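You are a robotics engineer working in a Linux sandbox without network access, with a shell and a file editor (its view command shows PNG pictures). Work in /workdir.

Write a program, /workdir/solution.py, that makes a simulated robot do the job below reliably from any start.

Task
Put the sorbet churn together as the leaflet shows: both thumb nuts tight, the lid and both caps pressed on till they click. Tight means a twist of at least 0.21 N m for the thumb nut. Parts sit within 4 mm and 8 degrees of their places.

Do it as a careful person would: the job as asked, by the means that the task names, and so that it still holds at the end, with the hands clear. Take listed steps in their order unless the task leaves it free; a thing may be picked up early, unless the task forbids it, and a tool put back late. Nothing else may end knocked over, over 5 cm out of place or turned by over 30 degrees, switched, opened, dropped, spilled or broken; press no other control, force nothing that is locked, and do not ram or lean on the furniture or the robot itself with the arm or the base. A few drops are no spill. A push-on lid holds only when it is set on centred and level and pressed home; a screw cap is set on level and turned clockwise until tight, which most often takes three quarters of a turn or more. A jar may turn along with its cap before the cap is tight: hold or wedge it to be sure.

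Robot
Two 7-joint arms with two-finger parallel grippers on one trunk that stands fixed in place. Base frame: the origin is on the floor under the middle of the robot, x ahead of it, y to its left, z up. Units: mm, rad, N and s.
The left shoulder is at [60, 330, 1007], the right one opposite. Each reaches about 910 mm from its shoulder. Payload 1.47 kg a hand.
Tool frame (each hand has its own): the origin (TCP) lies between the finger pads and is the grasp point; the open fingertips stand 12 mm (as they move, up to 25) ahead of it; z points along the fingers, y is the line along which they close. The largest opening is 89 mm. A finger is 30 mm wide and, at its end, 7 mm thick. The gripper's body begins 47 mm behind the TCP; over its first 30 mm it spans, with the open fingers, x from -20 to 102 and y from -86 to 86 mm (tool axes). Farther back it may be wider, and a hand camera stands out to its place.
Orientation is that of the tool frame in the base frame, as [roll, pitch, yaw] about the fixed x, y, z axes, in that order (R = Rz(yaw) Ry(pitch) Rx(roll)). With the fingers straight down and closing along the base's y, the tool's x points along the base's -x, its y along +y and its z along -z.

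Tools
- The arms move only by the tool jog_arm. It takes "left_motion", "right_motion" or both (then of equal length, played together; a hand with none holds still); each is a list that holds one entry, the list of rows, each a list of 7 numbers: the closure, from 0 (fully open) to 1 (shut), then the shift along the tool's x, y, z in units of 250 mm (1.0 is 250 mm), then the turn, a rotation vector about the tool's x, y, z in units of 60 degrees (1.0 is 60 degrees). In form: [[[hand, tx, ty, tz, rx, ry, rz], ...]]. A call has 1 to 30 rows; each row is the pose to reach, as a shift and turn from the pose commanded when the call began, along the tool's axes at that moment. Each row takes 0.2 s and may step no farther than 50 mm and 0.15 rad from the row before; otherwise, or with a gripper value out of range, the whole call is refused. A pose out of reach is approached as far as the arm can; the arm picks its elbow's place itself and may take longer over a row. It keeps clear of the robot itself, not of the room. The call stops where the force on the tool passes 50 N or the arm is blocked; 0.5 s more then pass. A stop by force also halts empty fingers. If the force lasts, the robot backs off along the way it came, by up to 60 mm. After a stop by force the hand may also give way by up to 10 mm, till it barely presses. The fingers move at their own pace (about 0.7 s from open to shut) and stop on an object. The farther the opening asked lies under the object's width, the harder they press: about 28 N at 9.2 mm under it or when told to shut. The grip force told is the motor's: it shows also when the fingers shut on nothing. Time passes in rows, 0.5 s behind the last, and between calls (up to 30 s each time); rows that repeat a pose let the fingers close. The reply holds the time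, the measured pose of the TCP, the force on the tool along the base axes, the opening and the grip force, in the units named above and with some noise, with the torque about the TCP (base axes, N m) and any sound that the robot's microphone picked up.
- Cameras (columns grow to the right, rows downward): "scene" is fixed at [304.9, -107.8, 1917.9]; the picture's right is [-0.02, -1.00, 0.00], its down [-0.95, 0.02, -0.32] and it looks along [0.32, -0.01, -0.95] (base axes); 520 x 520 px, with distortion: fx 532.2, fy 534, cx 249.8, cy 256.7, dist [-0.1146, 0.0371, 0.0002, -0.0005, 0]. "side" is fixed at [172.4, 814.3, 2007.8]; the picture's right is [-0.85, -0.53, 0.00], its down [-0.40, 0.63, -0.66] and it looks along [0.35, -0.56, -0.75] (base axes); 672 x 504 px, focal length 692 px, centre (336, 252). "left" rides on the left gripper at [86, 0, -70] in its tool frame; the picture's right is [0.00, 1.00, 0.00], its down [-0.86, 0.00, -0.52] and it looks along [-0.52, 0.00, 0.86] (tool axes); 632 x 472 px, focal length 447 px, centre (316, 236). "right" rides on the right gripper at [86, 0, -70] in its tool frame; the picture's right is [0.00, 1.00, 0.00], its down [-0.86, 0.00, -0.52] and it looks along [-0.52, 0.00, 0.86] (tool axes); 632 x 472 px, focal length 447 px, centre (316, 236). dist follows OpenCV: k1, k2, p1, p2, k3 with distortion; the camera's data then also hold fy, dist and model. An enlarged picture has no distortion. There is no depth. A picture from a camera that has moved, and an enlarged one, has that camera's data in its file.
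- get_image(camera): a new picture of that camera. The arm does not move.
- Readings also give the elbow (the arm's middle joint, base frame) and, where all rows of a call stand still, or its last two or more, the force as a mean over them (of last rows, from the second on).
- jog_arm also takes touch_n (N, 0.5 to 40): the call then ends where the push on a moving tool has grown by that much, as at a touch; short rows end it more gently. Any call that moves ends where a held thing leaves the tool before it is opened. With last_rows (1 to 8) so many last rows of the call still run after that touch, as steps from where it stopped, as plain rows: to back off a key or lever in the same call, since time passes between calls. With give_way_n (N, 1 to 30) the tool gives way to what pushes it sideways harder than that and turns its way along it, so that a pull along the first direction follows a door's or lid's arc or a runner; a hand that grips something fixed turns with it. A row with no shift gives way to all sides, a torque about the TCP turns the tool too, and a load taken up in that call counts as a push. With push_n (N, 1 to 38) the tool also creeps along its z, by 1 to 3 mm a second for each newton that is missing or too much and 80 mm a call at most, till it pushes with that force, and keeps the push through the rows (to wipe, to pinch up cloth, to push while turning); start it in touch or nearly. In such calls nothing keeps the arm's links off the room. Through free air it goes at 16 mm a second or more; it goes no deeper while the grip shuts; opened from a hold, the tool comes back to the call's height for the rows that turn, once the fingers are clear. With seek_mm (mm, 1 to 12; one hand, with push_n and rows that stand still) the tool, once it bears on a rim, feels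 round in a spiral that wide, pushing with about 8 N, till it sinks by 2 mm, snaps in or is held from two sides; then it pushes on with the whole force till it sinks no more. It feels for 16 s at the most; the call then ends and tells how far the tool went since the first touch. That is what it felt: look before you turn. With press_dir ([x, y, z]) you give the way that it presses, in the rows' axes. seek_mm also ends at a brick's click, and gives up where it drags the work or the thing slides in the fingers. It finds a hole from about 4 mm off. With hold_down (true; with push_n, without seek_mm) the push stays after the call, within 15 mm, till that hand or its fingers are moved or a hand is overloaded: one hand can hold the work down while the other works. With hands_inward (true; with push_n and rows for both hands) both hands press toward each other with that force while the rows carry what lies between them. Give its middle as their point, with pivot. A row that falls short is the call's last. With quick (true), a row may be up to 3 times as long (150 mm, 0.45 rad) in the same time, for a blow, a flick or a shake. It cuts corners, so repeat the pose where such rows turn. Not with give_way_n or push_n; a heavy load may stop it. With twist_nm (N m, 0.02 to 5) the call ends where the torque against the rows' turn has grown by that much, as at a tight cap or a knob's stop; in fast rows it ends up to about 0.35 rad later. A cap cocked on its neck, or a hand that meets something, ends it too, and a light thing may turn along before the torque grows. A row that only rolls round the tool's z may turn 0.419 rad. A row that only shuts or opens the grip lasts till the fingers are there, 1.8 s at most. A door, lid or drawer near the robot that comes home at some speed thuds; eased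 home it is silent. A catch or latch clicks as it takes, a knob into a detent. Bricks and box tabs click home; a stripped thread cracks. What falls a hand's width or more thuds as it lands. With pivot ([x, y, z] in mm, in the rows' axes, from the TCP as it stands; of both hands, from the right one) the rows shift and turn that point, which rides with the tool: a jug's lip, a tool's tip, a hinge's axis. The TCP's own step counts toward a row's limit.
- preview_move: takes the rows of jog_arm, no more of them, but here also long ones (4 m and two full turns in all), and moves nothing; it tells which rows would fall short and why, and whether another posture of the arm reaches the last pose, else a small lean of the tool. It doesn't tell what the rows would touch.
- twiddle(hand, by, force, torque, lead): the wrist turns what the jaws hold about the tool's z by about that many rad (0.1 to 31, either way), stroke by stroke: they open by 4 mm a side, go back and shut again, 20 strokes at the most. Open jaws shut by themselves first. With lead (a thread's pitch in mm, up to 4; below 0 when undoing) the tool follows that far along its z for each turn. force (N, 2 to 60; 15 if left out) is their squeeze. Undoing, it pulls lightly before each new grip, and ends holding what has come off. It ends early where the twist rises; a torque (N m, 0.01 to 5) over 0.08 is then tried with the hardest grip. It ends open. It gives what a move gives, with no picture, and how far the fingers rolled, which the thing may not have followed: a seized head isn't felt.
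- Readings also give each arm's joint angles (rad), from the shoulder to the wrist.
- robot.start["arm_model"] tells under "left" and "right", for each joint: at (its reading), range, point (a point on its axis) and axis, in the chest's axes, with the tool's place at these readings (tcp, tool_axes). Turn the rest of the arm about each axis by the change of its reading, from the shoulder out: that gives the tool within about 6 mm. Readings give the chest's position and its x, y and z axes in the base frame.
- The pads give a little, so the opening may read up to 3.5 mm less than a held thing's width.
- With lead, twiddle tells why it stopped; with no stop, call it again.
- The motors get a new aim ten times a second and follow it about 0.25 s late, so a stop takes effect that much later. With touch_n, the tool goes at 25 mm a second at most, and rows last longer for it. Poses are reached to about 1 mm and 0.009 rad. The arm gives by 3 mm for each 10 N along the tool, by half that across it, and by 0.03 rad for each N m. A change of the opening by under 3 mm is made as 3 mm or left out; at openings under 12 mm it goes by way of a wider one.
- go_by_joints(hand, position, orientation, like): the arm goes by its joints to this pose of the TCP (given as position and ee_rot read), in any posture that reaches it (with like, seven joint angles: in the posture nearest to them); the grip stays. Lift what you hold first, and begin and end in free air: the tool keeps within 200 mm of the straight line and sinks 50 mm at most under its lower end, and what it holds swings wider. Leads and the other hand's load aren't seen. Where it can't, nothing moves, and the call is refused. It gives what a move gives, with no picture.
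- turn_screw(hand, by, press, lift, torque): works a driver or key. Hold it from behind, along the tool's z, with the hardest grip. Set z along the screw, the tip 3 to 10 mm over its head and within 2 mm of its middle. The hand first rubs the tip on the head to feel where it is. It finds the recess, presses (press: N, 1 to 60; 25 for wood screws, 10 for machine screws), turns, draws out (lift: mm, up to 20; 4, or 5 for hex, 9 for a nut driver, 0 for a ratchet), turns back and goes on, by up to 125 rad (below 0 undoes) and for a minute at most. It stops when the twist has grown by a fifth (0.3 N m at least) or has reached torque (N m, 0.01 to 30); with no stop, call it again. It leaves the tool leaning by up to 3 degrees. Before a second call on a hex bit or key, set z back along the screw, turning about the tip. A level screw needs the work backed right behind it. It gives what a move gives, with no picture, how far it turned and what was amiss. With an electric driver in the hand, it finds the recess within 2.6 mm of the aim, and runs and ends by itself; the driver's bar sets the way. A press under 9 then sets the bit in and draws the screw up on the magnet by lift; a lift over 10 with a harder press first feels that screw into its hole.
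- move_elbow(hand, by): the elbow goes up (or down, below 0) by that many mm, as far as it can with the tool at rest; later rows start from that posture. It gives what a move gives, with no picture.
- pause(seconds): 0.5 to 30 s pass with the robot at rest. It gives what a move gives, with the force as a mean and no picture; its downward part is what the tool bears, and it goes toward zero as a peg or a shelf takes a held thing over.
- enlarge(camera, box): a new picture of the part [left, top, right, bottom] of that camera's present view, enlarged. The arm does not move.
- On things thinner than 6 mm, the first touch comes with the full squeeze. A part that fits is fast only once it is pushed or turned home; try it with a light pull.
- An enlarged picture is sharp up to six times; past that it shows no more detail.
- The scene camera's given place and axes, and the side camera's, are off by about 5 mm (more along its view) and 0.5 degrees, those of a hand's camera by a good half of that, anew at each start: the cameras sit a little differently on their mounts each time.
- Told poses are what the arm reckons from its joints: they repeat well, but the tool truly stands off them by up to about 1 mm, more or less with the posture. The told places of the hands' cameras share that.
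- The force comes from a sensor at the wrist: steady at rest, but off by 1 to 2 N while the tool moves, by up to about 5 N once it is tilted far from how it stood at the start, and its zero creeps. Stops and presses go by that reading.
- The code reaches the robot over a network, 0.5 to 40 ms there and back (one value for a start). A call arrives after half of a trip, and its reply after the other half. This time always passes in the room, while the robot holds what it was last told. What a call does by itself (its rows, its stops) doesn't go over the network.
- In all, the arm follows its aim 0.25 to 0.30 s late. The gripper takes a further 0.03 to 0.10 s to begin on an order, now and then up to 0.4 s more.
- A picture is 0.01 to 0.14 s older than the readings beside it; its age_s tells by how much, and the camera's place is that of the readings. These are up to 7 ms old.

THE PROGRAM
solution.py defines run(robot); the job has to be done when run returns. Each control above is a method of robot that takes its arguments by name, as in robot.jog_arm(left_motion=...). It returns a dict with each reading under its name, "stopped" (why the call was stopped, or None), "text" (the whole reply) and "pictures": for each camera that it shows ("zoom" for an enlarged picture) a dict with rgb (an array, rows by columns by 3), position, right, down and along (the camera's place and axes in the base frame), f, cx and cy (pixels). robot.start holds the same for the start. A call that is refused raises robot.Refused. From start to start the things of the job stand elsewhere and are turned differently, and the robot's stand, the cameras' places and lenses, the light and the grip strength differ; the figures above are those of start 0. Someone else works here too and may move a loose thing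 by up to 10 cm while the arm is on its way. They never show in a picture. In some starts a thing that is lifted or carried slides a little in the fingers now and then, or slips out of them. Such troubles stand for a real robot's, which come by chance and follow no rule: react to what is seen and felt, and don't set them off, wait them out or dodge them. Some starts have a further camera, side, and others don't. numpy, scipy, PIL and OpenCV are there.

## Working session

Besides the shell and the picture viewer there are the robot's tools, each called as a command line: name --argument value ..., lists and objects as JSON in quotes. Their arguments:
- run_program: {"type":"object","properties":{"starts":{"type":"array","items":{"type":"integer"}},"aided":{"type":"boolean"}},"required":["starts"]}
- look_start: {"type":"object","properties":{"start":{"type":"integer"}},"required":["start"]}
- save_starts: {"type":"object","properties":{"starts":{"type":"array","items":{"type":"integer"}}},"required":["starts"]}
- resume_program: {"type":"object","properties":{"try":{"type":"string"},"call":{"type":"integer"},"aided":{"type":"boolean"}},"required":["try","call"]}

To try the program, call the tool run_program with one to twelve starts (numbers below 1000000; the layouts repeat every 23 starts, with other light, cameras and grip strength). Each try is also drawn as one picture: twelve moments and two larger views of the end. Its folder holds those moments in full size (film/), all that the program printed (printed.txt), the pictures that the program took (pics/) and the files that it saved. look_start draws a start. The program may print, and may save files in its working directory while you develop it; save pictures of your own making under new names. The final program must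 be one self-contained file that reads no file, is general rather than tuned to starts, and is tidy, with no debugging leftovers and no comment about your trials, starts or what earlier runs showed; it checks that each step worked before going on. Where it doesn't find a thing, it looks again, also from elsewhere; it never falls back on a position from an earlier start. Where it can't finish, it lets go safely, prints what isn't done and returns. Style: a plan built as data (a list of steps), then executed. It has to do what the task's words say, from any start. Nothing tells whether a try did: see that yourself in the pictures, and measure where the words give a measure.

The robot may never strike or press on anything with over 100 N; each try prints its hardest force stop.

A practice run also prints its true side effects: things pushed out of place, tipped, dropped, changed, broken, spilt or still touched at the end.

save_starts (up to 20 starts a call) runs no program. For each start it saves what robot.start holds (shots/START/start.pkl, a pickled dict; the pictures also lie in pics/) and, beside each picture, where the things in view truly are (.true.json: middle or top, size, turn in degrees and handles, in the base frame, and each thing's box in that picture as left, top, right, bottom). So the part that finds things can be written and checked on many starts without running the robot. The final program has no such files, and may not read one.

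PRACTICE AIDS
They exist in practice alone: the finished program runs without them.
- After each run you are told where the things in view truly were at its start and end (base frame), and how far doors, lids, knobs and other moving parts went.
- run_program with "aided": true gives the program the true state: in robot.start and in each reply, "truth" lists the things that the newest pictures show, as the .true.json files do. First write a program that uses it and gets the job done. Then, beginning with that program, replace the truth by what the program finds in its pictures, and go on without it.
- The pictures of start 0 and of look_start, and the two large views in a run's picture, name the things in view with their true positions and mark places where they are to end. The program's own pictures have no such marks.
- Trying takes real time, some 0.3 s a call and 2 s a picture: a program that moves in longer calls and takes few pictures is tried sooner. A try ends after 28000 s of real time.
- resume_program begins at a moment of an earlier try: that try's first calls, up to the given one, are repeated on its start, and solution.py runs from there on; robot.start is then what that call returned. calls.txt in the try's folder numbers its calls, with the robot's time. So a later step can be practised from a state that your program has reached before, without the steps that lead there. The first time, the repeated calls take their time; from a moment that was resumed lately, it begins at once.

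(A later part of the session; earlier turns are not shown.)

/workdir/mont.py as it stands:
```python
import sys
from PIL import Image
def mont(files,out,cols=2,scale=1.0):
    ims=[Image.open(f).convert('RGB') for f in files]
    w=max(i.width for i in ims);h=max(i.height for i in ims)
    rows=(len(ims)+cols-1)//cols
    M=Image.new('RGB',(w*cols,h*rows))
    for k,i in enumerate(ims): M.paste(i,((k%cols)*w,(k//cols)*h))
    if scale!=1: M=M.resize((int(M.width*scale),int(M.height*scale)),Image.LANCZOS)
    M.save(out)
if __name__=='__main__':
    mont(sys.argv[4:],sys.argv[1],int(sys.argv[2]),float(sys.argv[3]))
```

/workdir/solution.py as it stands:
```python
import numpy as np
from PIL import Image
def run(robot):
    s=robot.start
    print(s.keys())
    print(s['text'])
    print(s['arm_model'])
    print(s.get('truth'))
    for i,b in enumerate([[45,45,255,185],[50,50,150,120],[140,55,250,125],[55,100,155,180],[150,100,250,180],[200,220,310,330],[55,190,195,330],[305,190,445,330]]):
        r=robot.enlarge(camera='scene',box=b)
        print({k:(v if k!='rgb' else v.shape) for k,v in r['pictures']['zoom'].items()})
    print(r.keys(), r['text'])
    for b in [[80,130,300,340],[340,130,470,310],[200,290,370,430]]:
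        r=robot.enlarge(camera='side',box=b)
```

View /tmp/a.png

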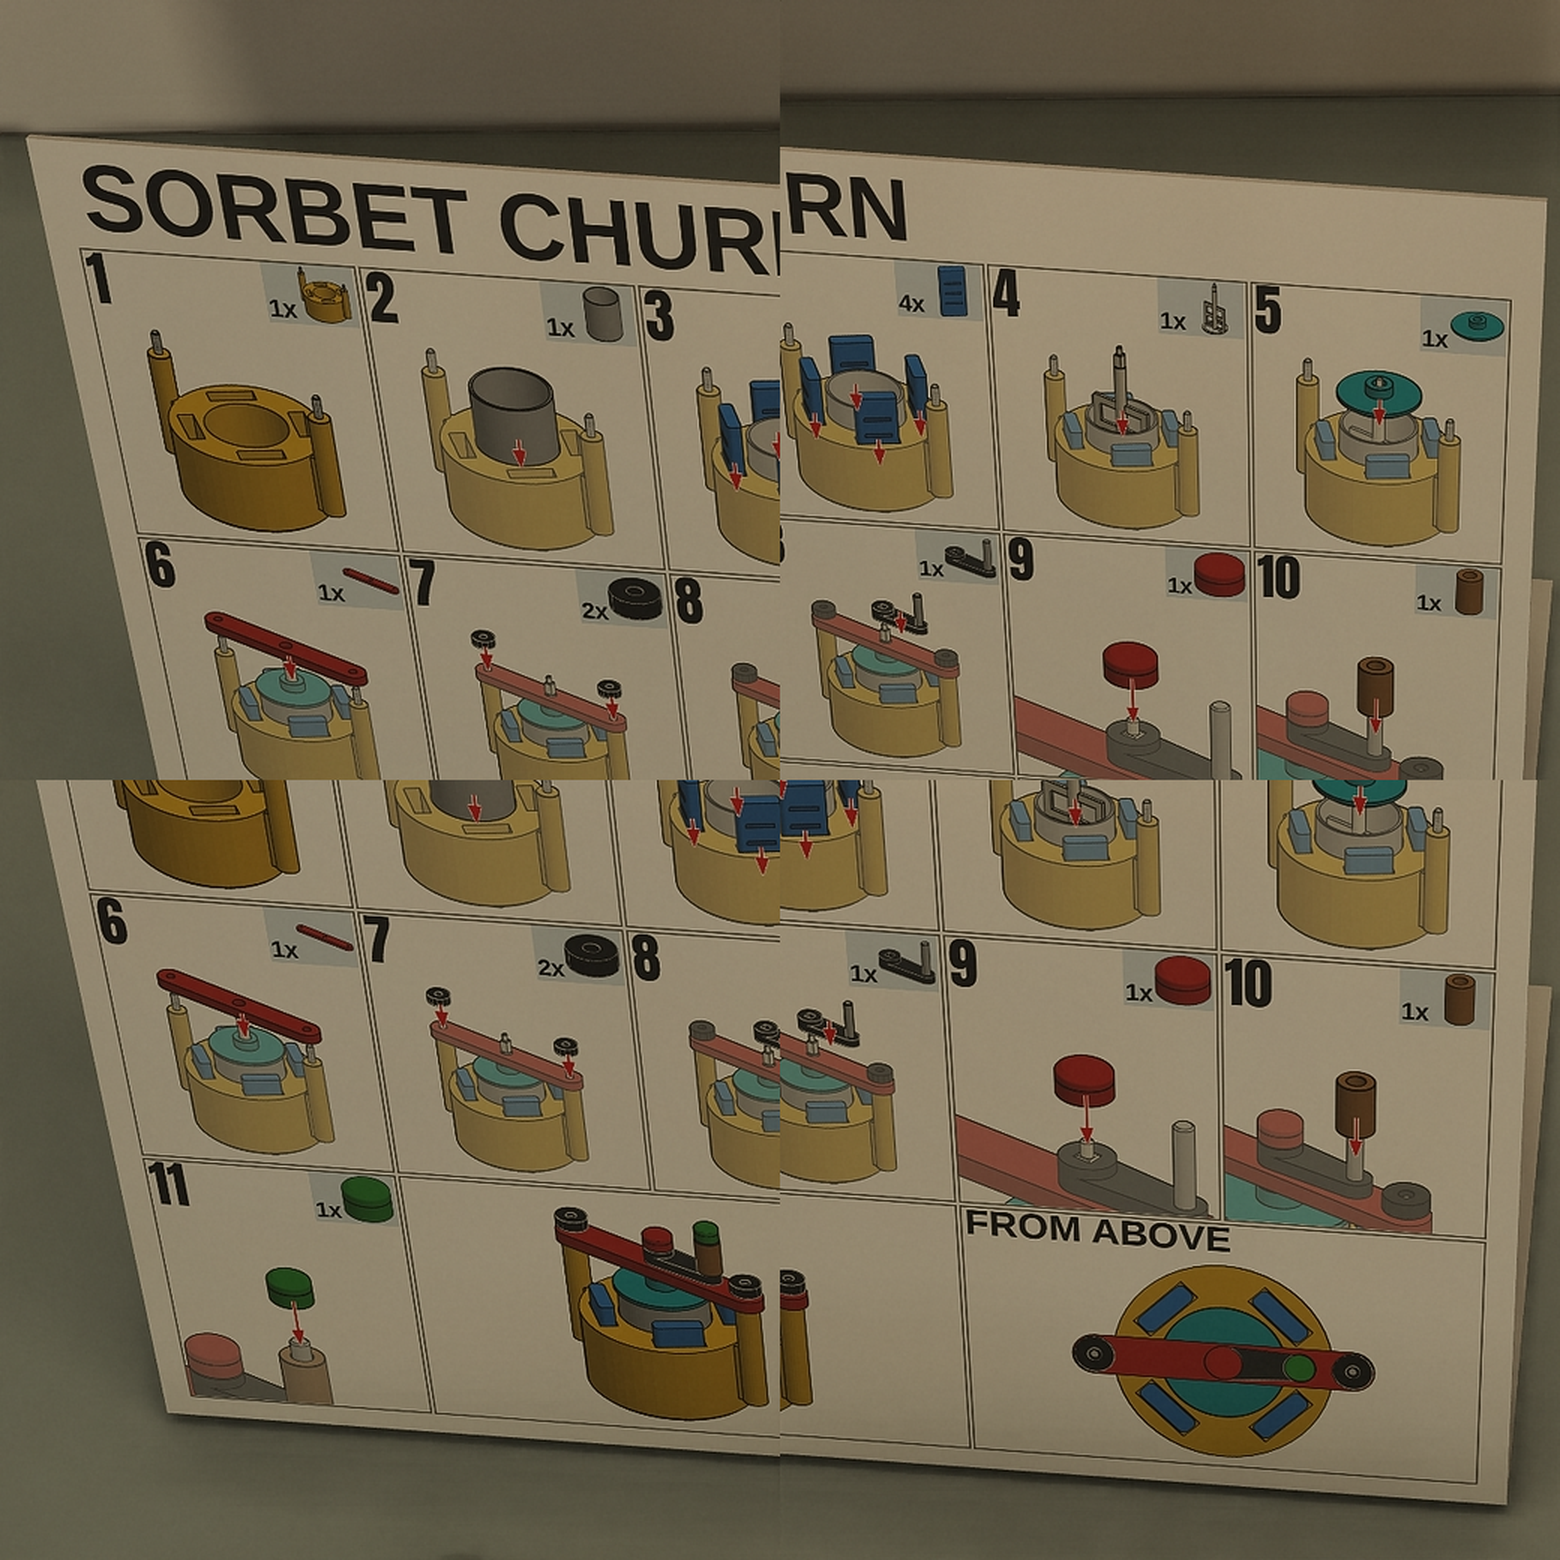

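View /tmp/b.png

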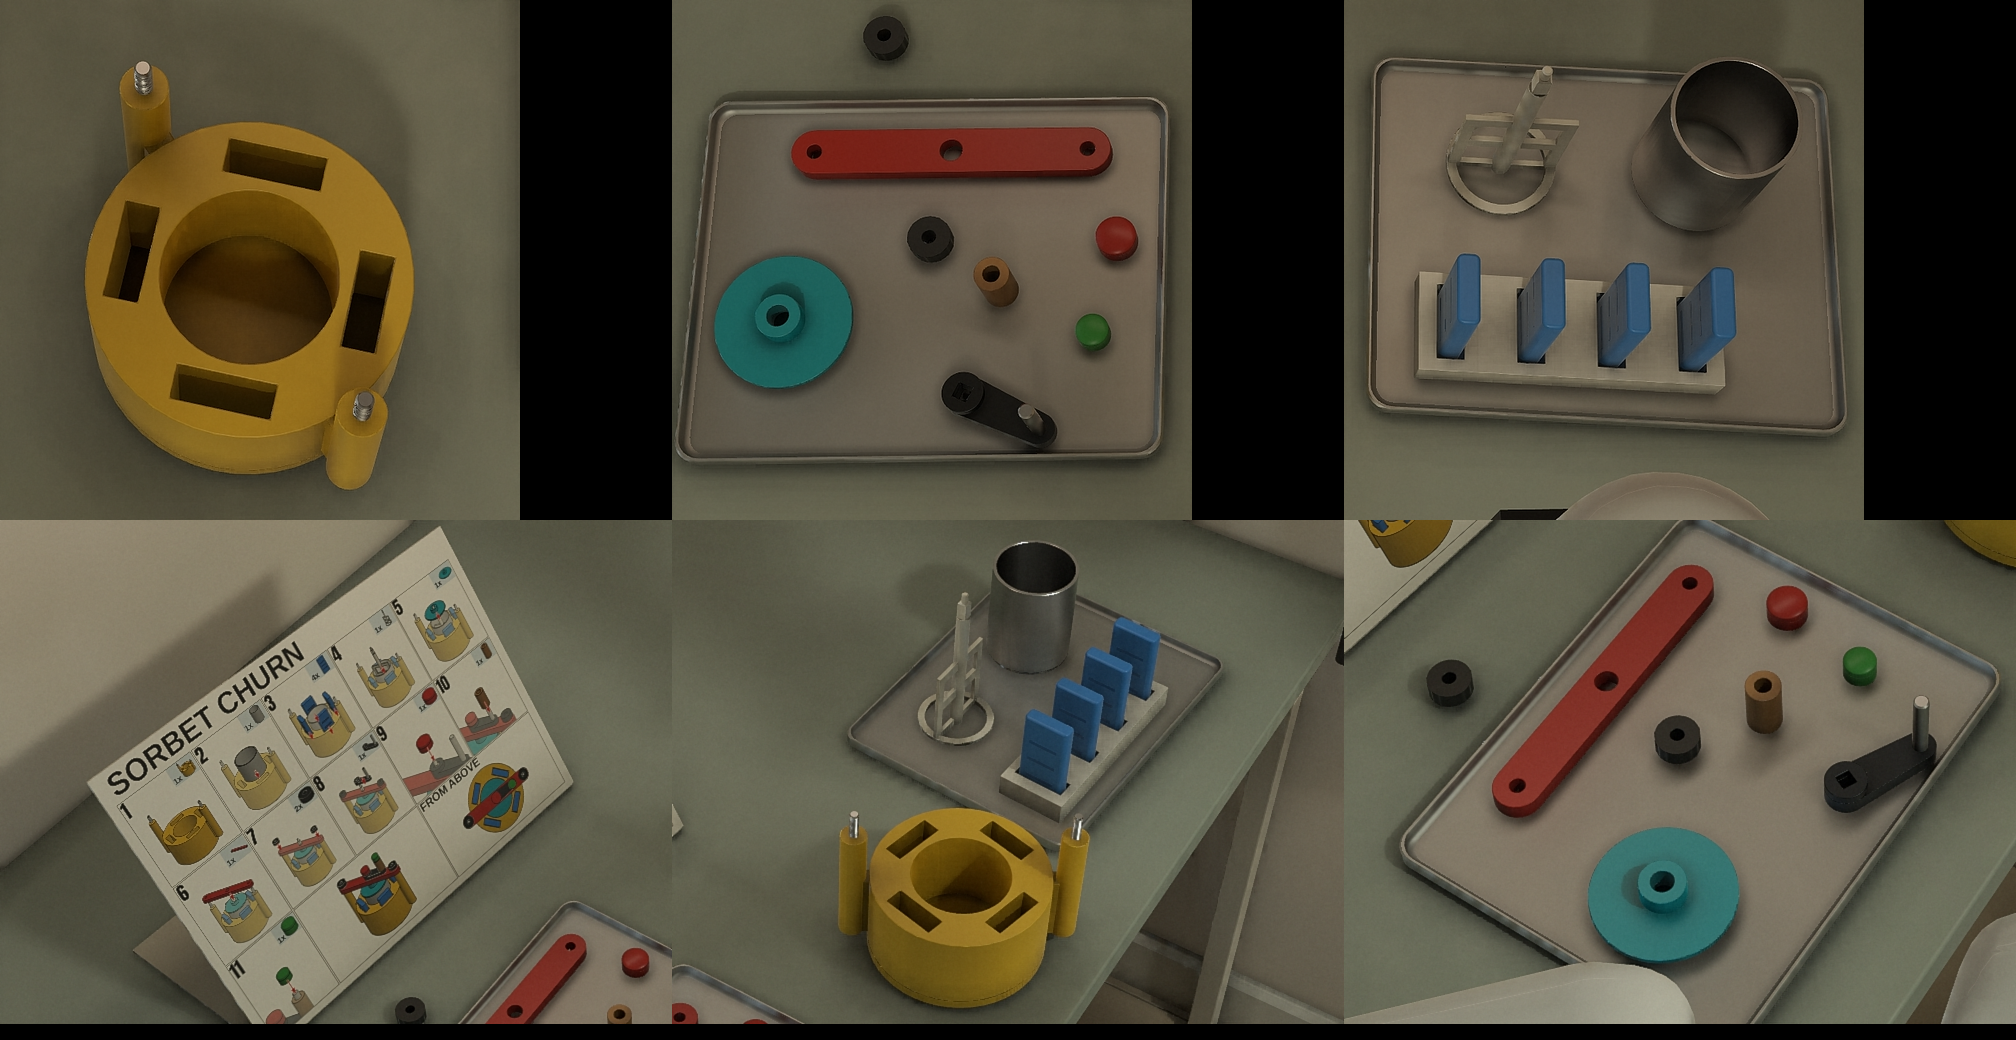

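```bash
cd /workdir; python3 mont.py /tmp/a.png 4 0.95 $(for i in 1 2 3 4 5 6 7 8 9 10 11 12; do echo shots/$i/pics/000_scene.png; done); cat > tab.py <<'E'
import json,pickle,sys
for s in range(23):
    try: d=pickle.load(open(f'shots/{s}/start.pkl','rb'))
    except: continue
    t=json.load(open(f'shots/{s}/pics/000_scene.true.json'))['things']
    print(s,list(d['pictures'].keys()),d['left_position'],d['right_position'],d['chest position'],d['pictures']['scene']['position'])
    print('   ',' '.join(f"{x['name'].split()[-1][:4] if 'cap' not in x['name'] else x['name'][:3]}({x['centre'][0]:.0f},{x['centre'][1]:.0f},{x['foot_top_z'][0]:.0f};{x['yaw']:.0f}{'' if not x['tilt'] else ' T%d'%x['tilt']})" for x in t))
    if s<20: print('   ',{x['name'][-5:]:x['size'] for x in t} if s<3 else '')
E
python3 tab.py
```

```text
0 ['scene', 'right', 'left', 'side'] [486.2, 620.7, 1021.8] [382.7, -259.4, 1120.5] [0.1, 0.1, 1007.0] [ 304.9 -107.8 1917.9]
    tub(627,-128,740;-148) cani(749,-482,744;-94) pack(645,-314,744;-4) pack(642,-364,744;-4) pack(639,-414,744;-4) pack(635,-464,744;-4) padd(758,-357,744;-94) bar(770,160,744;-90) cran(598,121,744;-115) grip(678,125,744;126) lid(657,259,744;63) nut(710,170,744;-90) nut(852,209,740;-135) red(710,52,744;-90) gre(648,65,744;-90)
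    {'n tub': [198.0, 150.0, 156.0], 'ister': [80.0, 80.0, 100.0], ' pack': [44.0, 14.0, 92.0], 'addle': [71.0, 71.0, 153.0], 's bar': [206.0, 30.0, 12.0], 'crank': [75.0, 26.0, 56.0], ' grip': [22.0, 22.0, 36.0], 'r lid': [86.0, 86.0, 22.0], 'b nut': [28.0, 28.0, 15.0], 'b cap': [26.0, 26.0, 15.0], 'p cap': [21.0, 21.0, 15.0]}
1 ['scene', 'right', 'left', 'side'] [458.1, 274.7, 1020.4] [369.3, -129.2, 1119.1] [-0.1, -0.1, 1006.9] [ 410.9   70.3 1799.4]
    tub(758,32,740;82) cani(724,-325,744;-88) pack(604,-169,744;2) pack(606,-219,744;2) pack(607,-269,744;2) pack(609,-319,744;2) padd(720,-200,744;-88) bar(770,310,744;-90) cran(596,296,744;-90) grip(643,252,744;-110) lid(660,393,744;88) nut(824,253,740;-38) nut(699,284,744;-47) red(710,202,744;-90) gre(648,215,744;-90) tray(688,320,740;-90)
    {'n tub': [198.0, 150.0, 156.0], 'ister': [80.0, 80.0, 100.0], ' pack': [44.0, 14.0, 92.0], 'addle': [71.0, 71.0, 153.0], 's bar': [206.0, 30.0, 12.0], 'crank': [75.0, 26.0, 56.0], ' grip': [22.0, 22.0, 36.0], 'r lid': [86.0, 86.0, 22.0], 'b nut': [28.0, 28.0, 15.0], 'b cap': [26.0, 26.0, 15.0], 'p cap': [21.0, 21.0, 15.0], ' tray': [300.0, 240.0, 12.0]}
2 ['scene', 'right', 'left', 'side'] [433.2, 161.8, 1054.5] [263.9, -541.7, 1018.9] [0.0, -0.1, 1007.0] [ 526.3 -467.1 1892.1]
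    tub(648,-65,740;-179) cani(730,-415,744;-89) pack(613,-257,744;1) pack(613,-307,744;1) pack(614,-357,744;1) pack(615,-406,744;1) padd(728,-290,744;-89) bar(770,210,744;-90) cran(600,250,744;-94) grip(671,238,744;102) lid(680,310,744;-90) nut(585,343,744;-147) nut(854,263,740;-23) red(710,102,744;-90) gre(648,115,744;-90) tray(688,220,740;-90)
    {'n tub': [198.0, 150.0, 156.0], 'ister': [80.0, 80.0, 100.0], ' pack': [44.0, 14.0, 92.0], 'addle': [71.0, 71.0, 153.0], 's bar': [206.0, 30.0, 12.0], 'crank': [75.0, 26.0, 56.0], ' grip': [22.0, 22.0, 36.0], 'r lid': [86.0, 86.0, 22.0], 'b nut': [28.0, 28.0, 15.0], 'b cap': [26.0, 26.0, 15.0], 'p cap': [21.0, 21.0, 15.0], ' tray': [300.0, 240.0, 12.0]}
3 ['scene', 'right', 'left', 'side'] [428.5, 174.3, 1052.3] [374.2, -114.4, 1124.9] [0.1, 0.1, 1007.0] [ 233.   277.9 2166.5]
    tub(669,61,740;-178) cani(720,-347,744;-84) pack(590,-200,744;6) pack(595,-249,744;6) pack(600,-299,744;6) pack(605,-349,744;6) padd(708,-223,744;-84) bar(770,310,744;-90) cran(593,426,744;99) grip(677,266,744;28) lid(680,410,744;-90) nut(852,292,740;82) nut(611,279,744;70) red(710,202,744;-90) gre(648,215,744;-90) tray(688,320,740;-90)
    
4 ['scene', 'right', 'left', 'side'] [347.8, 608.7, 1101.1] [354.0, -167.6, 1109.1] [-0.0, 0.0, 1006.8] [ 300.7  276.5 1918.7]
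    tub(758,13,740;177) cani(714,-353,744;-97) pack(620,-179,744;-7) pack(614,-229,744;-7) pack(608,-278,744;-7) pack(601,-328,744;-7) padd(730,-229,744;-97) bar(770,303,744;-86) cran(597,276,744;-86) grip(645,270,744;-173) lid(641,405,744;133) nut(858,260,740;80) nut(706,243,744;-72) red(717,191,744;-86) gre(654,199,744;-86)
    
5 ['scene', 'right', 'left', 'side'] [350.3, 606.2, 1121.0] [442.6, -134.6, 1049.8] [0.2, -0.1, 1007.1] [ 373.9  244.6 1963.1]
    tub(678,-17,740;-71) cani(786,-382,744;-78) pack(639,-250,744;12) pack(650,-299,744;12) pack(660,-348,744;12) pack(671,-397,744;12) padd(759,-260,744;-78) bar(770,260,744;-90) cran(595,349,744;117) grip(751,392,744;106) lid(680,360,744;-90) nut(684,248,744;165) nut(846,249,740;-85) red(710,152,744;-90) gre(648,165,744;-90) tray(724,-334,740;-78)
    
6 ['scene', 'right', 'left', 'side'] [359.0, 596.8, 1098.7] [270.6, -535.1, 1047.1] [-0.2, -0.1, 1007.1] [ 396.5 -217.2 2014.7]
    tub(644,-13,740;27) cani(813,-380,744;-65) pack(641,-285,744;25) pack(662,-330,744;25) pack(683,-375,744;25) pack(705,-420,744;25) padd(760,-267,744;-65) bar(770,260,744;-90) cran(596,246,744;-90) grip(820,297,740;-80) lid(660,362,744;-94) nut(770,398,744;-60) nut(698,235,744;135) red(710,152,744;-90) gre(648,165,744;-90)
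    
7 ['scene', 'right', 'left', 'side'] [438.1, 148.5, 1046.1] [258.6, -545.9, 1113.3] [-0.3, -0.0, 1007.0] [ 258.7 -223.2 1905.8]
    tub(679,-69,740;9) cani(750,-437,744;-79) pack(607,-301,744;11) pack(616,-350,744;11) pack(625,-400,744;11) pack(635,-449,744;11) padd(726,-314,744;-79) bar(770,210,744;-90) cran(609,221,744;89) grip(819,294,740;-119) lid(680,310,744;-90) nut(589,297,744;-90) nut(715,177,744;1) red(710,102,744;-90) gre(648,115,744;-90) tray(688,220,740;-90)
    
8 ['scene', 'right', 'left', 'side'] [437.7, 681.7, 995.8] [275.4, -530.1, 1118.2] [-0.1, -0.2, 1006.7] [ 250.5 -137.7 2024.3]
    tub(702,-26,740;-171) cani(725,-400,744;-100) pack(638,-223,744;-10) pack(630,-272,744;-10) pack(622,-322,744;-10) pack(614,-371,744;-10) padd(746,-277,744;-100) bar(770,260,744;-90) cran(596,246,744;-90) grip(848,211,740;104) lid(672,298,744;-177) nut(842,265,740;-73) nut(636,389,744;52) red(710,152,744;-90) gre(648,165,744;-90)
    
9 ['scene', 'right', 'left', 'side'] [522.9, 93.1, 1036.5] [300.8, -650.1, 1030.3] [-0.1, 0.1, 1007.0] [ 393.8 -314.8 1910.3]
    tub(717,-195,740;-176) cani(789,-516,744;-71) pack(627,-403,744;19) pack(644,-450,744;19) pack(660,-498,744;19) pack(677,-545,744;19) padd(747,-398,744;-71) bar(792,118,744;-87) cran(609,127,744;-100) grip(620,237,744;-115) lid(696,213,744;-87) nut(733,75,744;-66) nut(777,254,744;-42) red(738,7,744;-87) gre(676,16,744;-87) tray(709,123,740;-87)
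    
10 ['scene', 'right', 'left', 'side'] [394.4, 550.4, 1059.6] [397.2, -310.9, 1078.3] [0.0, -0.1, 1006.9] [ 671.7   90.6 1990.5]
    tub(633,-137,740;-173) cani(741,-469,744;-77) pack(593,-339,744;13) pack(604,-387,744;13) pack(615,-436,744;13) pack(626,-485,744;13) padd(713,-347,744;-77) bar(770,160,744;-90) cran(858,136,740;-92) grip(845,206,740;128) lid(653,268,744;178) nut(617,174,744;-32) nut(678,111,744;-22) red(710,52,744;-90) gre(648,65,744;-90) tray(679,-422,740;-77)
    
11 ['scene', 'right', 'left', 'side'] [449.2, 113.3, 1044.9] [305.8, -646.2, 1044.4] [0.1, -0.0, 1006.9] [ 635.6  -61.5 2318.9]
    tub(595,-118,740;-98) cani(820,-474,744;-65) pack(648,-378,744;25) pack(669,-423,744;25) pack(690,-469,744;25) pack(711,-514,744;25) padd(767,-361,744;-65) bar(770,160,744;-90) cran(611,138,744;86) grip(671,181,744;-175) lid(680,260,744;-90) nut(832,143,740;-40) nut(588,210,744;-11) red(710,52,744;-90) gre(648,65,744;-90) tray(688,170,740;-90)
    
12 ['scene', 'right', 'left', 'side'] [335.4, 620.6, 1087.8] [376.7, -108.0, 1105.8] [-0.0, 0.1, 1006.9] [ 597.3  275.1 1963.6]
    tub(682,43,740;-157) cani(721,-318,744;-89) pack(603,-160,744;1) pack(604,-210,744;1) pack(605,-260,744;1) pack(606,-310,744;1) padd(719,-193,744;-89) bar(770,310,744;-90) cran(596,296,744;-90) grip(653,310,744;-90) lid(653,416,744;-156) nut(853,337,740;-88) nut(710,260,744;-90) red(710,202,744;-90) gre(648,215,744;-90)
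    
13 ['scene', 'right', 'left', 'side'] [487.1, 620.5, 1036.1] [308.4, -644.4, 1085.6] [0.0, -0.1, 1007.1] [ 672.8  131.2 2104.2]
    tub(654,-131,740;-171) cani(733,-469,744;-93) pack(627,-303,744;-3) pack(624,-353,744;-3) pack(621,-403,744;-3) pack(619,-453,744;-3) padd(740,-344,744;-93) bar(770,160,744;-90) cran(596,146,744;-90) grip(642,120,744;163) lid(620,266,744;91) nut(682,183,744;1) nut(855,198,740;176) red(710,52,744;-90) gre(648,65,744;-90)
    
14 ['scene', 'right', 'left', 'side'] [423.2, 186.8, 1066.4] [268.7, -537.0, 1064.4] [-0.1, 0.2, 1006.8] [ 387.2 -127.4 1963.9]
    tub(632,-47,740;-91) cani(738,-402,744;-99) pack(651,-225,744;-9) pack(643,-274,744;-9) pack(635,-324,744;-9) pack(626,-373,744;-9) padd(759,-278,744;-99) bar(784,303,744;-70) cran(625,231,744;-70) grip(673,291,744;137) lid(666,367,744;-70) nut(583,318,744;-39) nut(716,229,744;13) red(764,181,744;-70) gre(702,173,744;-70) tray(704,285,740;-70)
    
15 ['scene', 'right', 'left', 'side'] [453.5, 664.0, 1073.0] [265.7, -539.9, 1021.2] [-0.1, -0.1, 1007.1] [ 216.9  136.5 2007.3]
    tub(682,-56,740;10) cani(719,-387,744;-89) pack(602,-228,744;1) pack(603,-278,744;1) pack(603,-328,744;1) pack(604,-378,744;1) padd(718,-262,744;-89) bar(770,210,744;-90) cran(598,170,744;89) grip(825,200,740;30) lid(619,329,743;-75 T2) nut(641,231,744;-169) nut(824,252,740;89) red(710,102,744;-90) gre(648,115,744;-90)
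    
16 ['scene', 'right', 'left', 'side'] [370.9, 582.5, 1071.2] [260.2, -544.5, 1116.0] [0.1, -0.1, 1007.1] [ 391.6  159.9 2037.7]
    tub(699,-80,740;89) cani(751,-423,744;-80) pack(611,-284,744;10) pack(620,-334,744;10) pack(628,-383,744;10) pack(636,-432,744;10) padd(730,-300,744;-80) bar(773,203,744;-88) cran(600,181,744;-88) grip(640,221,744;129) lid(679,299,744;-88) nut(690,153,744;46) nut(598,302,744;76) red(718,92,744;-88) gre(655,103,744;-88)
    
17 ['scene', 'right', 'left', 'side'] [441.8, 677.3, 994.6] [272.3, -532.6, 1106.5] [0.3, 0.1, 1007.1] [ 267.5   27.5 2051.3]
    tub(730,-9,740;-87) cani(725,-386,744;-95) pack(623,-217,744;-5) pack(619,-266,744;-5) pack(615,-316,744;-5) pack(611,-366,744;-5) padd(735,-261,744;-95) bar(770,260,744;-90) cran(642,239,744;84) grip(706,284,744;-164) lid(624,373,744;123) nut(856,322,740;141) nut(710,210,744;-90) red(710,152,744;-90) gre(648,165,744;-90)
    
18 ['scene', 'right', 'left', 'side'] [452.5, 230.3, 1016.5] [421.3, -191.2, 1033.9] [-0.1, 0.1, 1007.1] [ 399.7   31.5 1802.1]
    tub(697,32,740;170) cani(783,-326,744;-74) pack(629,-203,744;16) pack(643,-251,744;16) pack(656,-299,744;16) pack(670,-348,744;16) padd(750,-206,744;-74) bar(770,310,744;-90) cran(609,306,744;174) grip(659,254,744;-130) lid(616,410,744;34) nut(849,277,740;-71) nut(710,260,744;-90) red(710,202,744;-90) gre(648,215,744;-90) tray(688,320,740;-90)
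    
19 ['scene', 'right', 'left', 'side'] [404.8, 222.6, 1080.9] [434.9, -158.6, 1042.7] [-0.0, -0.1, 1006.9] [ 722.7   74.1 1831.3]
    tub(665,-33,740;-14) cani(749,-360,744;-89) pack(630,-203,744;1) pack(631,-253,744;1) pack(633,-303,744;1) pack(634,-353,744;1) padd(746,-235,744;-89) bar(784,262,744;-91) cran(609,219,744;-89) grip(609,370,744;110) lid(696,364,744;-91) nut(658,259,744;-41) nut(732,272,744;-155) red(721,156,744;-91) gre(659,170,744;-91) tray(698,-301,740;-89)
    
```

View /tmp/a.png

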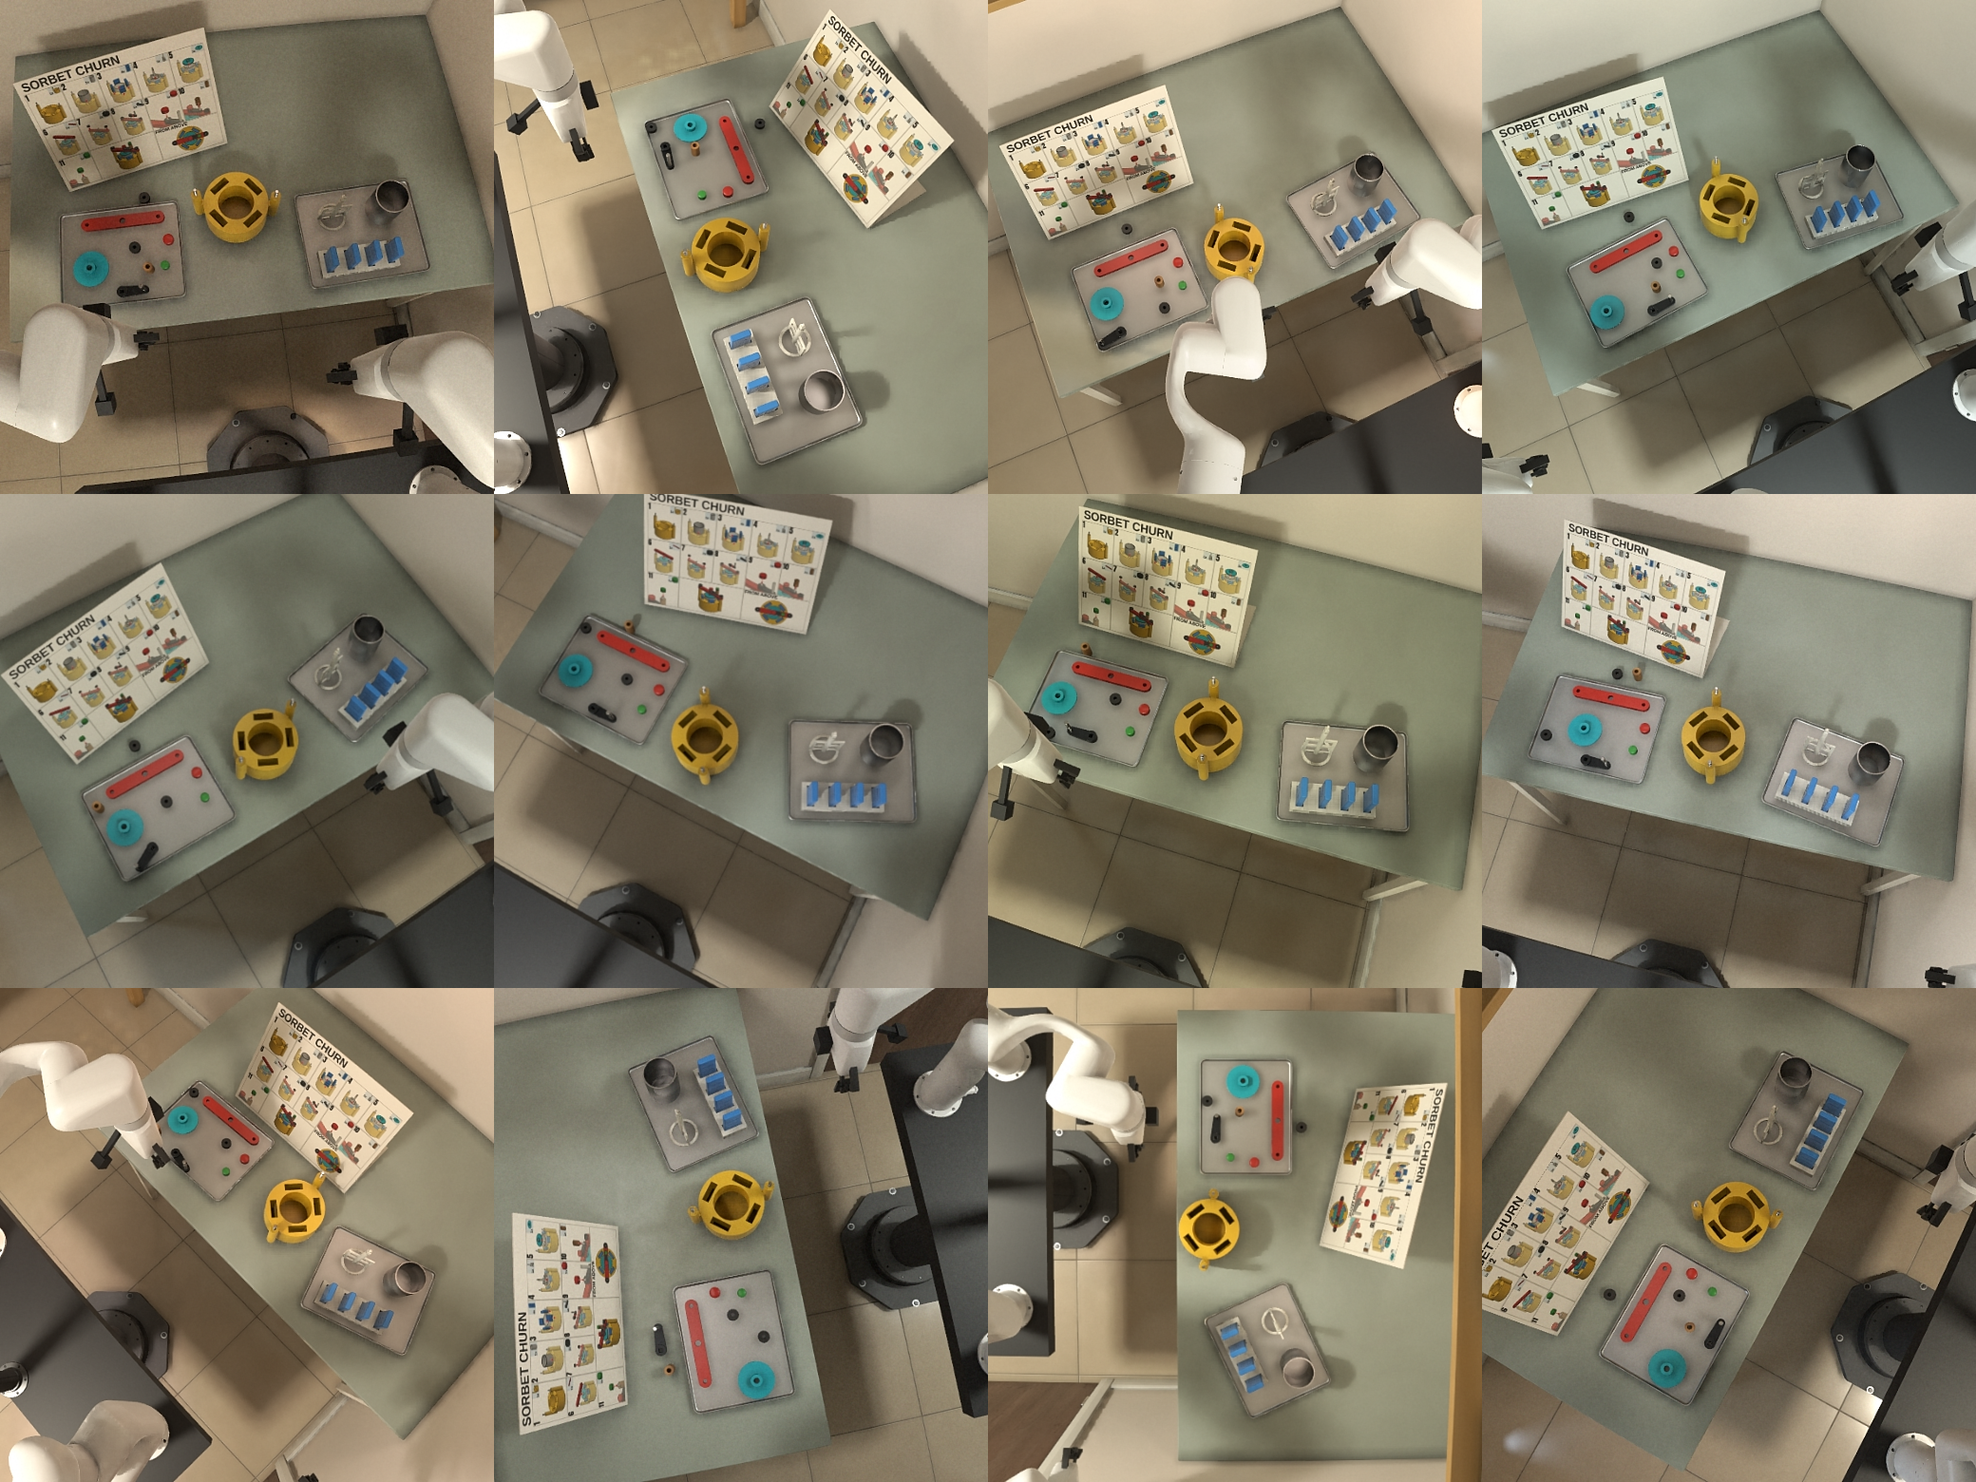

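```bash
mkdir -p /workdir/dev; cd /workdir/dev; cat > base0.py <<'E'
import math, time, pickle
import numpy as np
import cv2
from scipy.spatial.transform import Rotation as Rot
np.set_printoptions(precision=2, suppress=True, linewidth=160)
A=np.array
def orient(h,t=0.0,roll=0.0):
    h=math.radians(h);t=math.radians(t)
    u=A([math.cos(h),math.sin(h),0]);up=A([0,0,1.])
    z=math.sin(t)*u-math.cos(t)*up; x=math.cos(t)*u+math.sin(t)*up
    R=np.column_stack([x,np.cross(z,x),z])
    return R@Rot.from_rotvec([math.radians(roll),0,0]).as_matrix()
class Arm:
    def __init__(s,robot,name):
        s.robot=robot;s.name=name;s.take(robot.start);s.closure=0.0 if s.width>87 else 1.0
    def take(s,r):
        n=s.name
        if n+'_position' in r:
            s.p=A(r[n+'_position'],float);s.R=Rot.from_euler('xyz',r[n+'_ee_rot']).as_matrix()
            s.width=r[n+'_width'];s.f=A(r[n+'_ft_force']);s.q=A(r[n+'_joint angles']);s.tq=A(r[n+'_ft_torque']);s.gf=r[n+'_grasp_force']
        s.r=r
        return r
    def rows(s,p,R,step=45,ang=0.14,n=None):
        d=s.R.T@(A(p,float)-s.p); w=Rot.from_matrix(s.R.T@R).as_rotvec()
        n=n or max(1,math.ceil(np.linalg.norm(d)/step),math.ceil(np.linalg.norm(w)/ang))
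        return [[s.closure,*(d*k/n/250),*(w*k/n/(math.pi/3))] for k in range(1,n+1)]
    def jog(s,rows,**kw):
        rows=[[float(v) for v in r] for r in rows]
        return s.take(s.robot.jog_arm(**{s.name+'_motion':[rows]},**kw))
    def move(s,p,R=None,step=45,hold=0,**kw):
        R=s.R if R is None else R
        rows=s.rows(p,R,step); rows+= [rows[-1]]*hold
        r=s.jog(rows[:30],**kw)
        if len(rows)>30 and not r['stopped']: return s.move(p,R,step,hold,**kw)
        print(s.name,'move',A(p,float),'err',s.p-p,'rot',np.degrees(Rot.from_matrix(s.R@R.T).as_rotvec()),'f',s.f,'w',s.width,'t',r['time_s'],r['stopped'],extra(r))
        return r
    def grip(s,w):
        s.closure=float(np.clip(1-w/89,0,1)); r=s.jog([[s.closure,0,0,0,0,0,0]])
        print(s.name,'grip',w,'->',s.width,s.gf,'f',s.f,extra(r)); return r
    def look(s):
        return s.robot.get_image(camera=s.name)
def extra(r):
    return ' | '.join(l for l in r['text'].split('\n') if not l.startswith(('left_','right_','time_s','chest')))
def truth(r,name):
    return [t for t in r.get('truth',[]) if t['name']==name]
E
cat > e1.py <<'E'
def run(robot):
    L=Arm(robot,'left');Rr=Arm(robot,'right')
    t0=time.time()
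    r=L.move([450,400,1050],orient(180)); print(r['text'],r.keys(),list(r['pictures']),time.time()-t0); print(L.q)
    L.move([480,330,1030],orient(90)); print(L.q)
    r=L.move([500,330,1030],orient(90)); print(L.q)
    if abs(L.q[6])>2.4:
        L.move([480,330,1030],orient(180));L.move([480,330,1030],orient(270))
    L.move([500,330,1030],orient(0)); print(L.q)
    Rr.move([480,-330,1050],orient(180)); print(Rr.q)
    Rr.move([480,-330,1050],orient(90)); print(Rr.q)
    if abs(Rr.q[6])>2.4:
        Rr.move([480,-330,1050],orient(180));Rr.move([480,-330,1050],orient(270))
    Rr.move([500,-330,1050],orient(0)); print(Rr.q)
    for t in (0,15,30,45):
      for z in (750,900,960):
        lo,hi=600,1000
        while hi-lo>4:
            m=(lo+hi)/2
            r=robot.preview_move(left_motion=[[[float(v) for v in x] for x in L.rows([m,330,z],orient(0,t),n=10)]])
            txt=r['text']
            if m==800 and z==750: print(r)
            if 'short' in txt and 'no row' not in txt.lower(): hi=m
            else: lo=m
        print(t,z,lo-60)
    L.move([700,300,900],orient(0,30)); L.look(); print(L.q)
    L.move([640,330,850],orient(0,30)); L.look()
    L.move([600,330,1000],orient(0,30))
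    Rr.move([680,-280,960],orient(0,30)); Rr.look()
    Rr.move([700,-20,950],orient(25,30)); Rr.look()
    robot.get_image(camera='scene');robot.get_image(camera='side')
    print(time.time()-t0)
E
cat base0.py e1.py > ../solution.py
```

```text
(no output)
```

run_program --starts '[4]' --aided true

```text
start 4: the program ran to its end; ended at 26 s after 102 calls; force stops 0; side effects: none; picture: runs/003_start4/film.png
truly, at the start (base frame, mm): churn tub middle [758.0, 13.0, 818.0], turned 177.0 degrees; steel canister middle [714.0, -353.0, 794.0], turned -97.0 degrees; freezer pack middle [620.0, -179.0, 790.0], turned -7.0 degrees; freezer pack middle [614.0, -229.0, 790.0], turned -7.0 degrees; freezer pack middle [608.0, -278.0, 790.0], turned -7.0 degrees; freezer pack middle [601.0, -328.0, 790.0], turned -7.0 degrees; churn paddle middle [730.0, -229.0, 821.0], turned -97.0 degrees; cross bar middle [770.0, 303.0, 750.0], turned -86.0 degrees; crank middle [597.0, 276.0, 772.0], turned -86.0 degrees; wooden grip middle [645.0, 270.0, 762.0], turned -173.0 degrees; canister lid middle [641.0, 405.0, 755.0], turned 133.0 degrees; thumb nut middle [858.0, 260.0, 747.0], turned 80.0 degrees; thumb nut middle [706.0, 243.0, 751.0], turned -72.0 degrees; red hub cap middle [717.0, 191.0, 751.0], turned -86.0 degrees; green grip cap middle [654.0, 199.0, 751.0], turned -86.0 degrees
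truly, at the end (base frame, mm): churn tub middle [758.0, 13.0, 818.0], turned 177.0 degrees; steel canister middle [714.0, -353.0, 794.0], turned -97.0 degrees; freezer pack middle [620.0, -179.0, 790.0], turned -7.0 degrees; freezer pack middle [614.0, -229.0, 790.0], turned -7.0 degrees; freezer pack middle [608.0, -278.0, 790.0], turned -7.0 degrees; freezer pack middle [601.0, -328.0, 790.0], turned -7.0 degrees; churn paddle middle [730.0, -229.0, 821.0], turned -97.0 degrees; cross bar middle [770.0, 303.0, 750.0], turned -86.0 degrees; crank middle [597.0, 276.0, 772.0], turned -86.0 degrees; wooden grip middle [645.0, 270.0, 762.0], turned -173.0 degrees; canister lid middle [641.0, 405.0, 755.0], turned 133.0 degrees; thumb nut middle [858.0, 260.0, 747.0], turned 80.0 degrees; thumb nut middle [706.0, 243.0, 751.0], turned -72.0 degrees; red hub cap middle [717.0, 191.0, 751.0], turned -86.0 degrees; green grip cap middle [654.0, 199.0, 751.0], turned -86.0 degrees; baking tray middle [687.0, 307.0, 746.0], turned -86.0 degrees
, 790.0], 'size': [44.0, 14.0, 92.0], 'yaw': -7.0, 'tilt': 0, 'foot_top_z': [744.0, 836.0]}, {'name': 'churn paddle', 'centre': [730.0, -229.0, 821.0], 'size': [71.0, 71.0, 153.0], 'yaw': -97.0, 'tilt': 0, 'foot_top_z': [744.0, 897.0]}, {'name': 'cross bar', 'centre': [770.0, 303.0, 750.0], 'size': [206.0, 30.0, 12.0], 'yaw': -86.0, 'tilt': 0, 'foot_top_z': [744.0, 756.0]}, {'name': 'crank', 'centre': [597.0, 276.0, 772.0], 'size': [75.0, 26.0, 56.0], 'yaw': -86.0, 'tilt': 0, 'foot_top_z': [744.0, 800.0]}, {'name': 'wooden grip', 'centre': [645.0, 270.0, 762.0], 'size': [22.0, 22.0, 36.0], 'yaw': -173.0, 'tilt': 0, 'foot_top_z': [744.0, 780.0]}, {'name': 'canister lid', 'centre': [641.0, 405.0, 755.0], 'size': [86.0, 86.0, 22.0], 'yaw':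 133.0, 'tilt': 0, 'foot_top_z': [744.0, 766.0]}, {'name': 'thumb nut', 'centre': [858.0, 260.0, 747.0], 'size': [28.0, 28.0, 15.0], 'yaw': 80.0, 'tilt': 0, 'foot_top_z': [740.0, 755.0]}, {'name': 'thumb nut', 'centre': [706.0, 243.0, 751.0], 'size': [28.0, 28.0, 15.0], 'yaw': -72.0, 'tilt': 0, 'foot_top_z': [744.0, 759.0]}, {'name': 'red hub cap', 'centre': [717.0, 191.0, 751.0], 'size': [26.0, 26.0, 15.0], 'yaw': -86.0, 'tilt': 0, 'foot_top_z': [744.0, 759.0]}, {'name': 'green grip cap', 'centre': [654.0, 199.0, 751.0], 'size': [21.0, 21.0, 15.0], 'yaw': -86.0, 'tilt': 0, 'foot_top_z': [744.0, 759.0]}, {'name': 'baking tray', 'centre': [672.0, -287.0, 753.0], 'size': [300.0, 240.0, 26.0], 'yaw': -97.0, 'tilt': 0, 'foot_top_z': [740.0, 766.0]}], 'pictures': {}}
45 750 861.875
45 900 877.5
45 960 874.375
left move [700. 300. 900.] err [ 0.7 -1.1  1. ] rot [-0.18 -0.08 -0.39] f [ 0.7 -0.8  0.5] w 88.8 t 18.1 None left joints allow a turn about the tool's z of: [3.84, -3.665]
[-0.24  0.38  0.29  1.97 -0.36  0.29  0.32]
left move [640. 330. 850.] err [-0.2  0.8 -0.7] rot [ 0.08 -0.02  0.16] f [ 0.4 -0.4 -0.3] w 88.8 t 19.9 None left joints allow a turn about the tool's z of: [4.014, -4.014]
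left move [ 600.  330. 1000.] err [ 0.5 -0.1 -0.7] rot [ 0.08 -0.02  0.16] f [ 0.4 -0.3 -0.3] w 88.8 t 22.1 None left joints allow a turn about the tool's z of: [2.967, -3.84]
right move [ 680. -280.  960.] err [0.  1.6 0.2] rot [-0.18 -0.2   0.41] f [-0.2  0.3 -0.2] w 88.8 t 23.8 None right joints allow a turn about the tool's z of: [3.665, -3.316]
right move [700. -20. 950.] err [ 0.8 -1.4  1. ] rot [-0.11  0.05 -0.24] f [ 0.   0.3 -0.4] w 88.8 t 26.4 None right joints allow a turn about the tool's z of: [3.665, -3.665]
116.21231055259705
```

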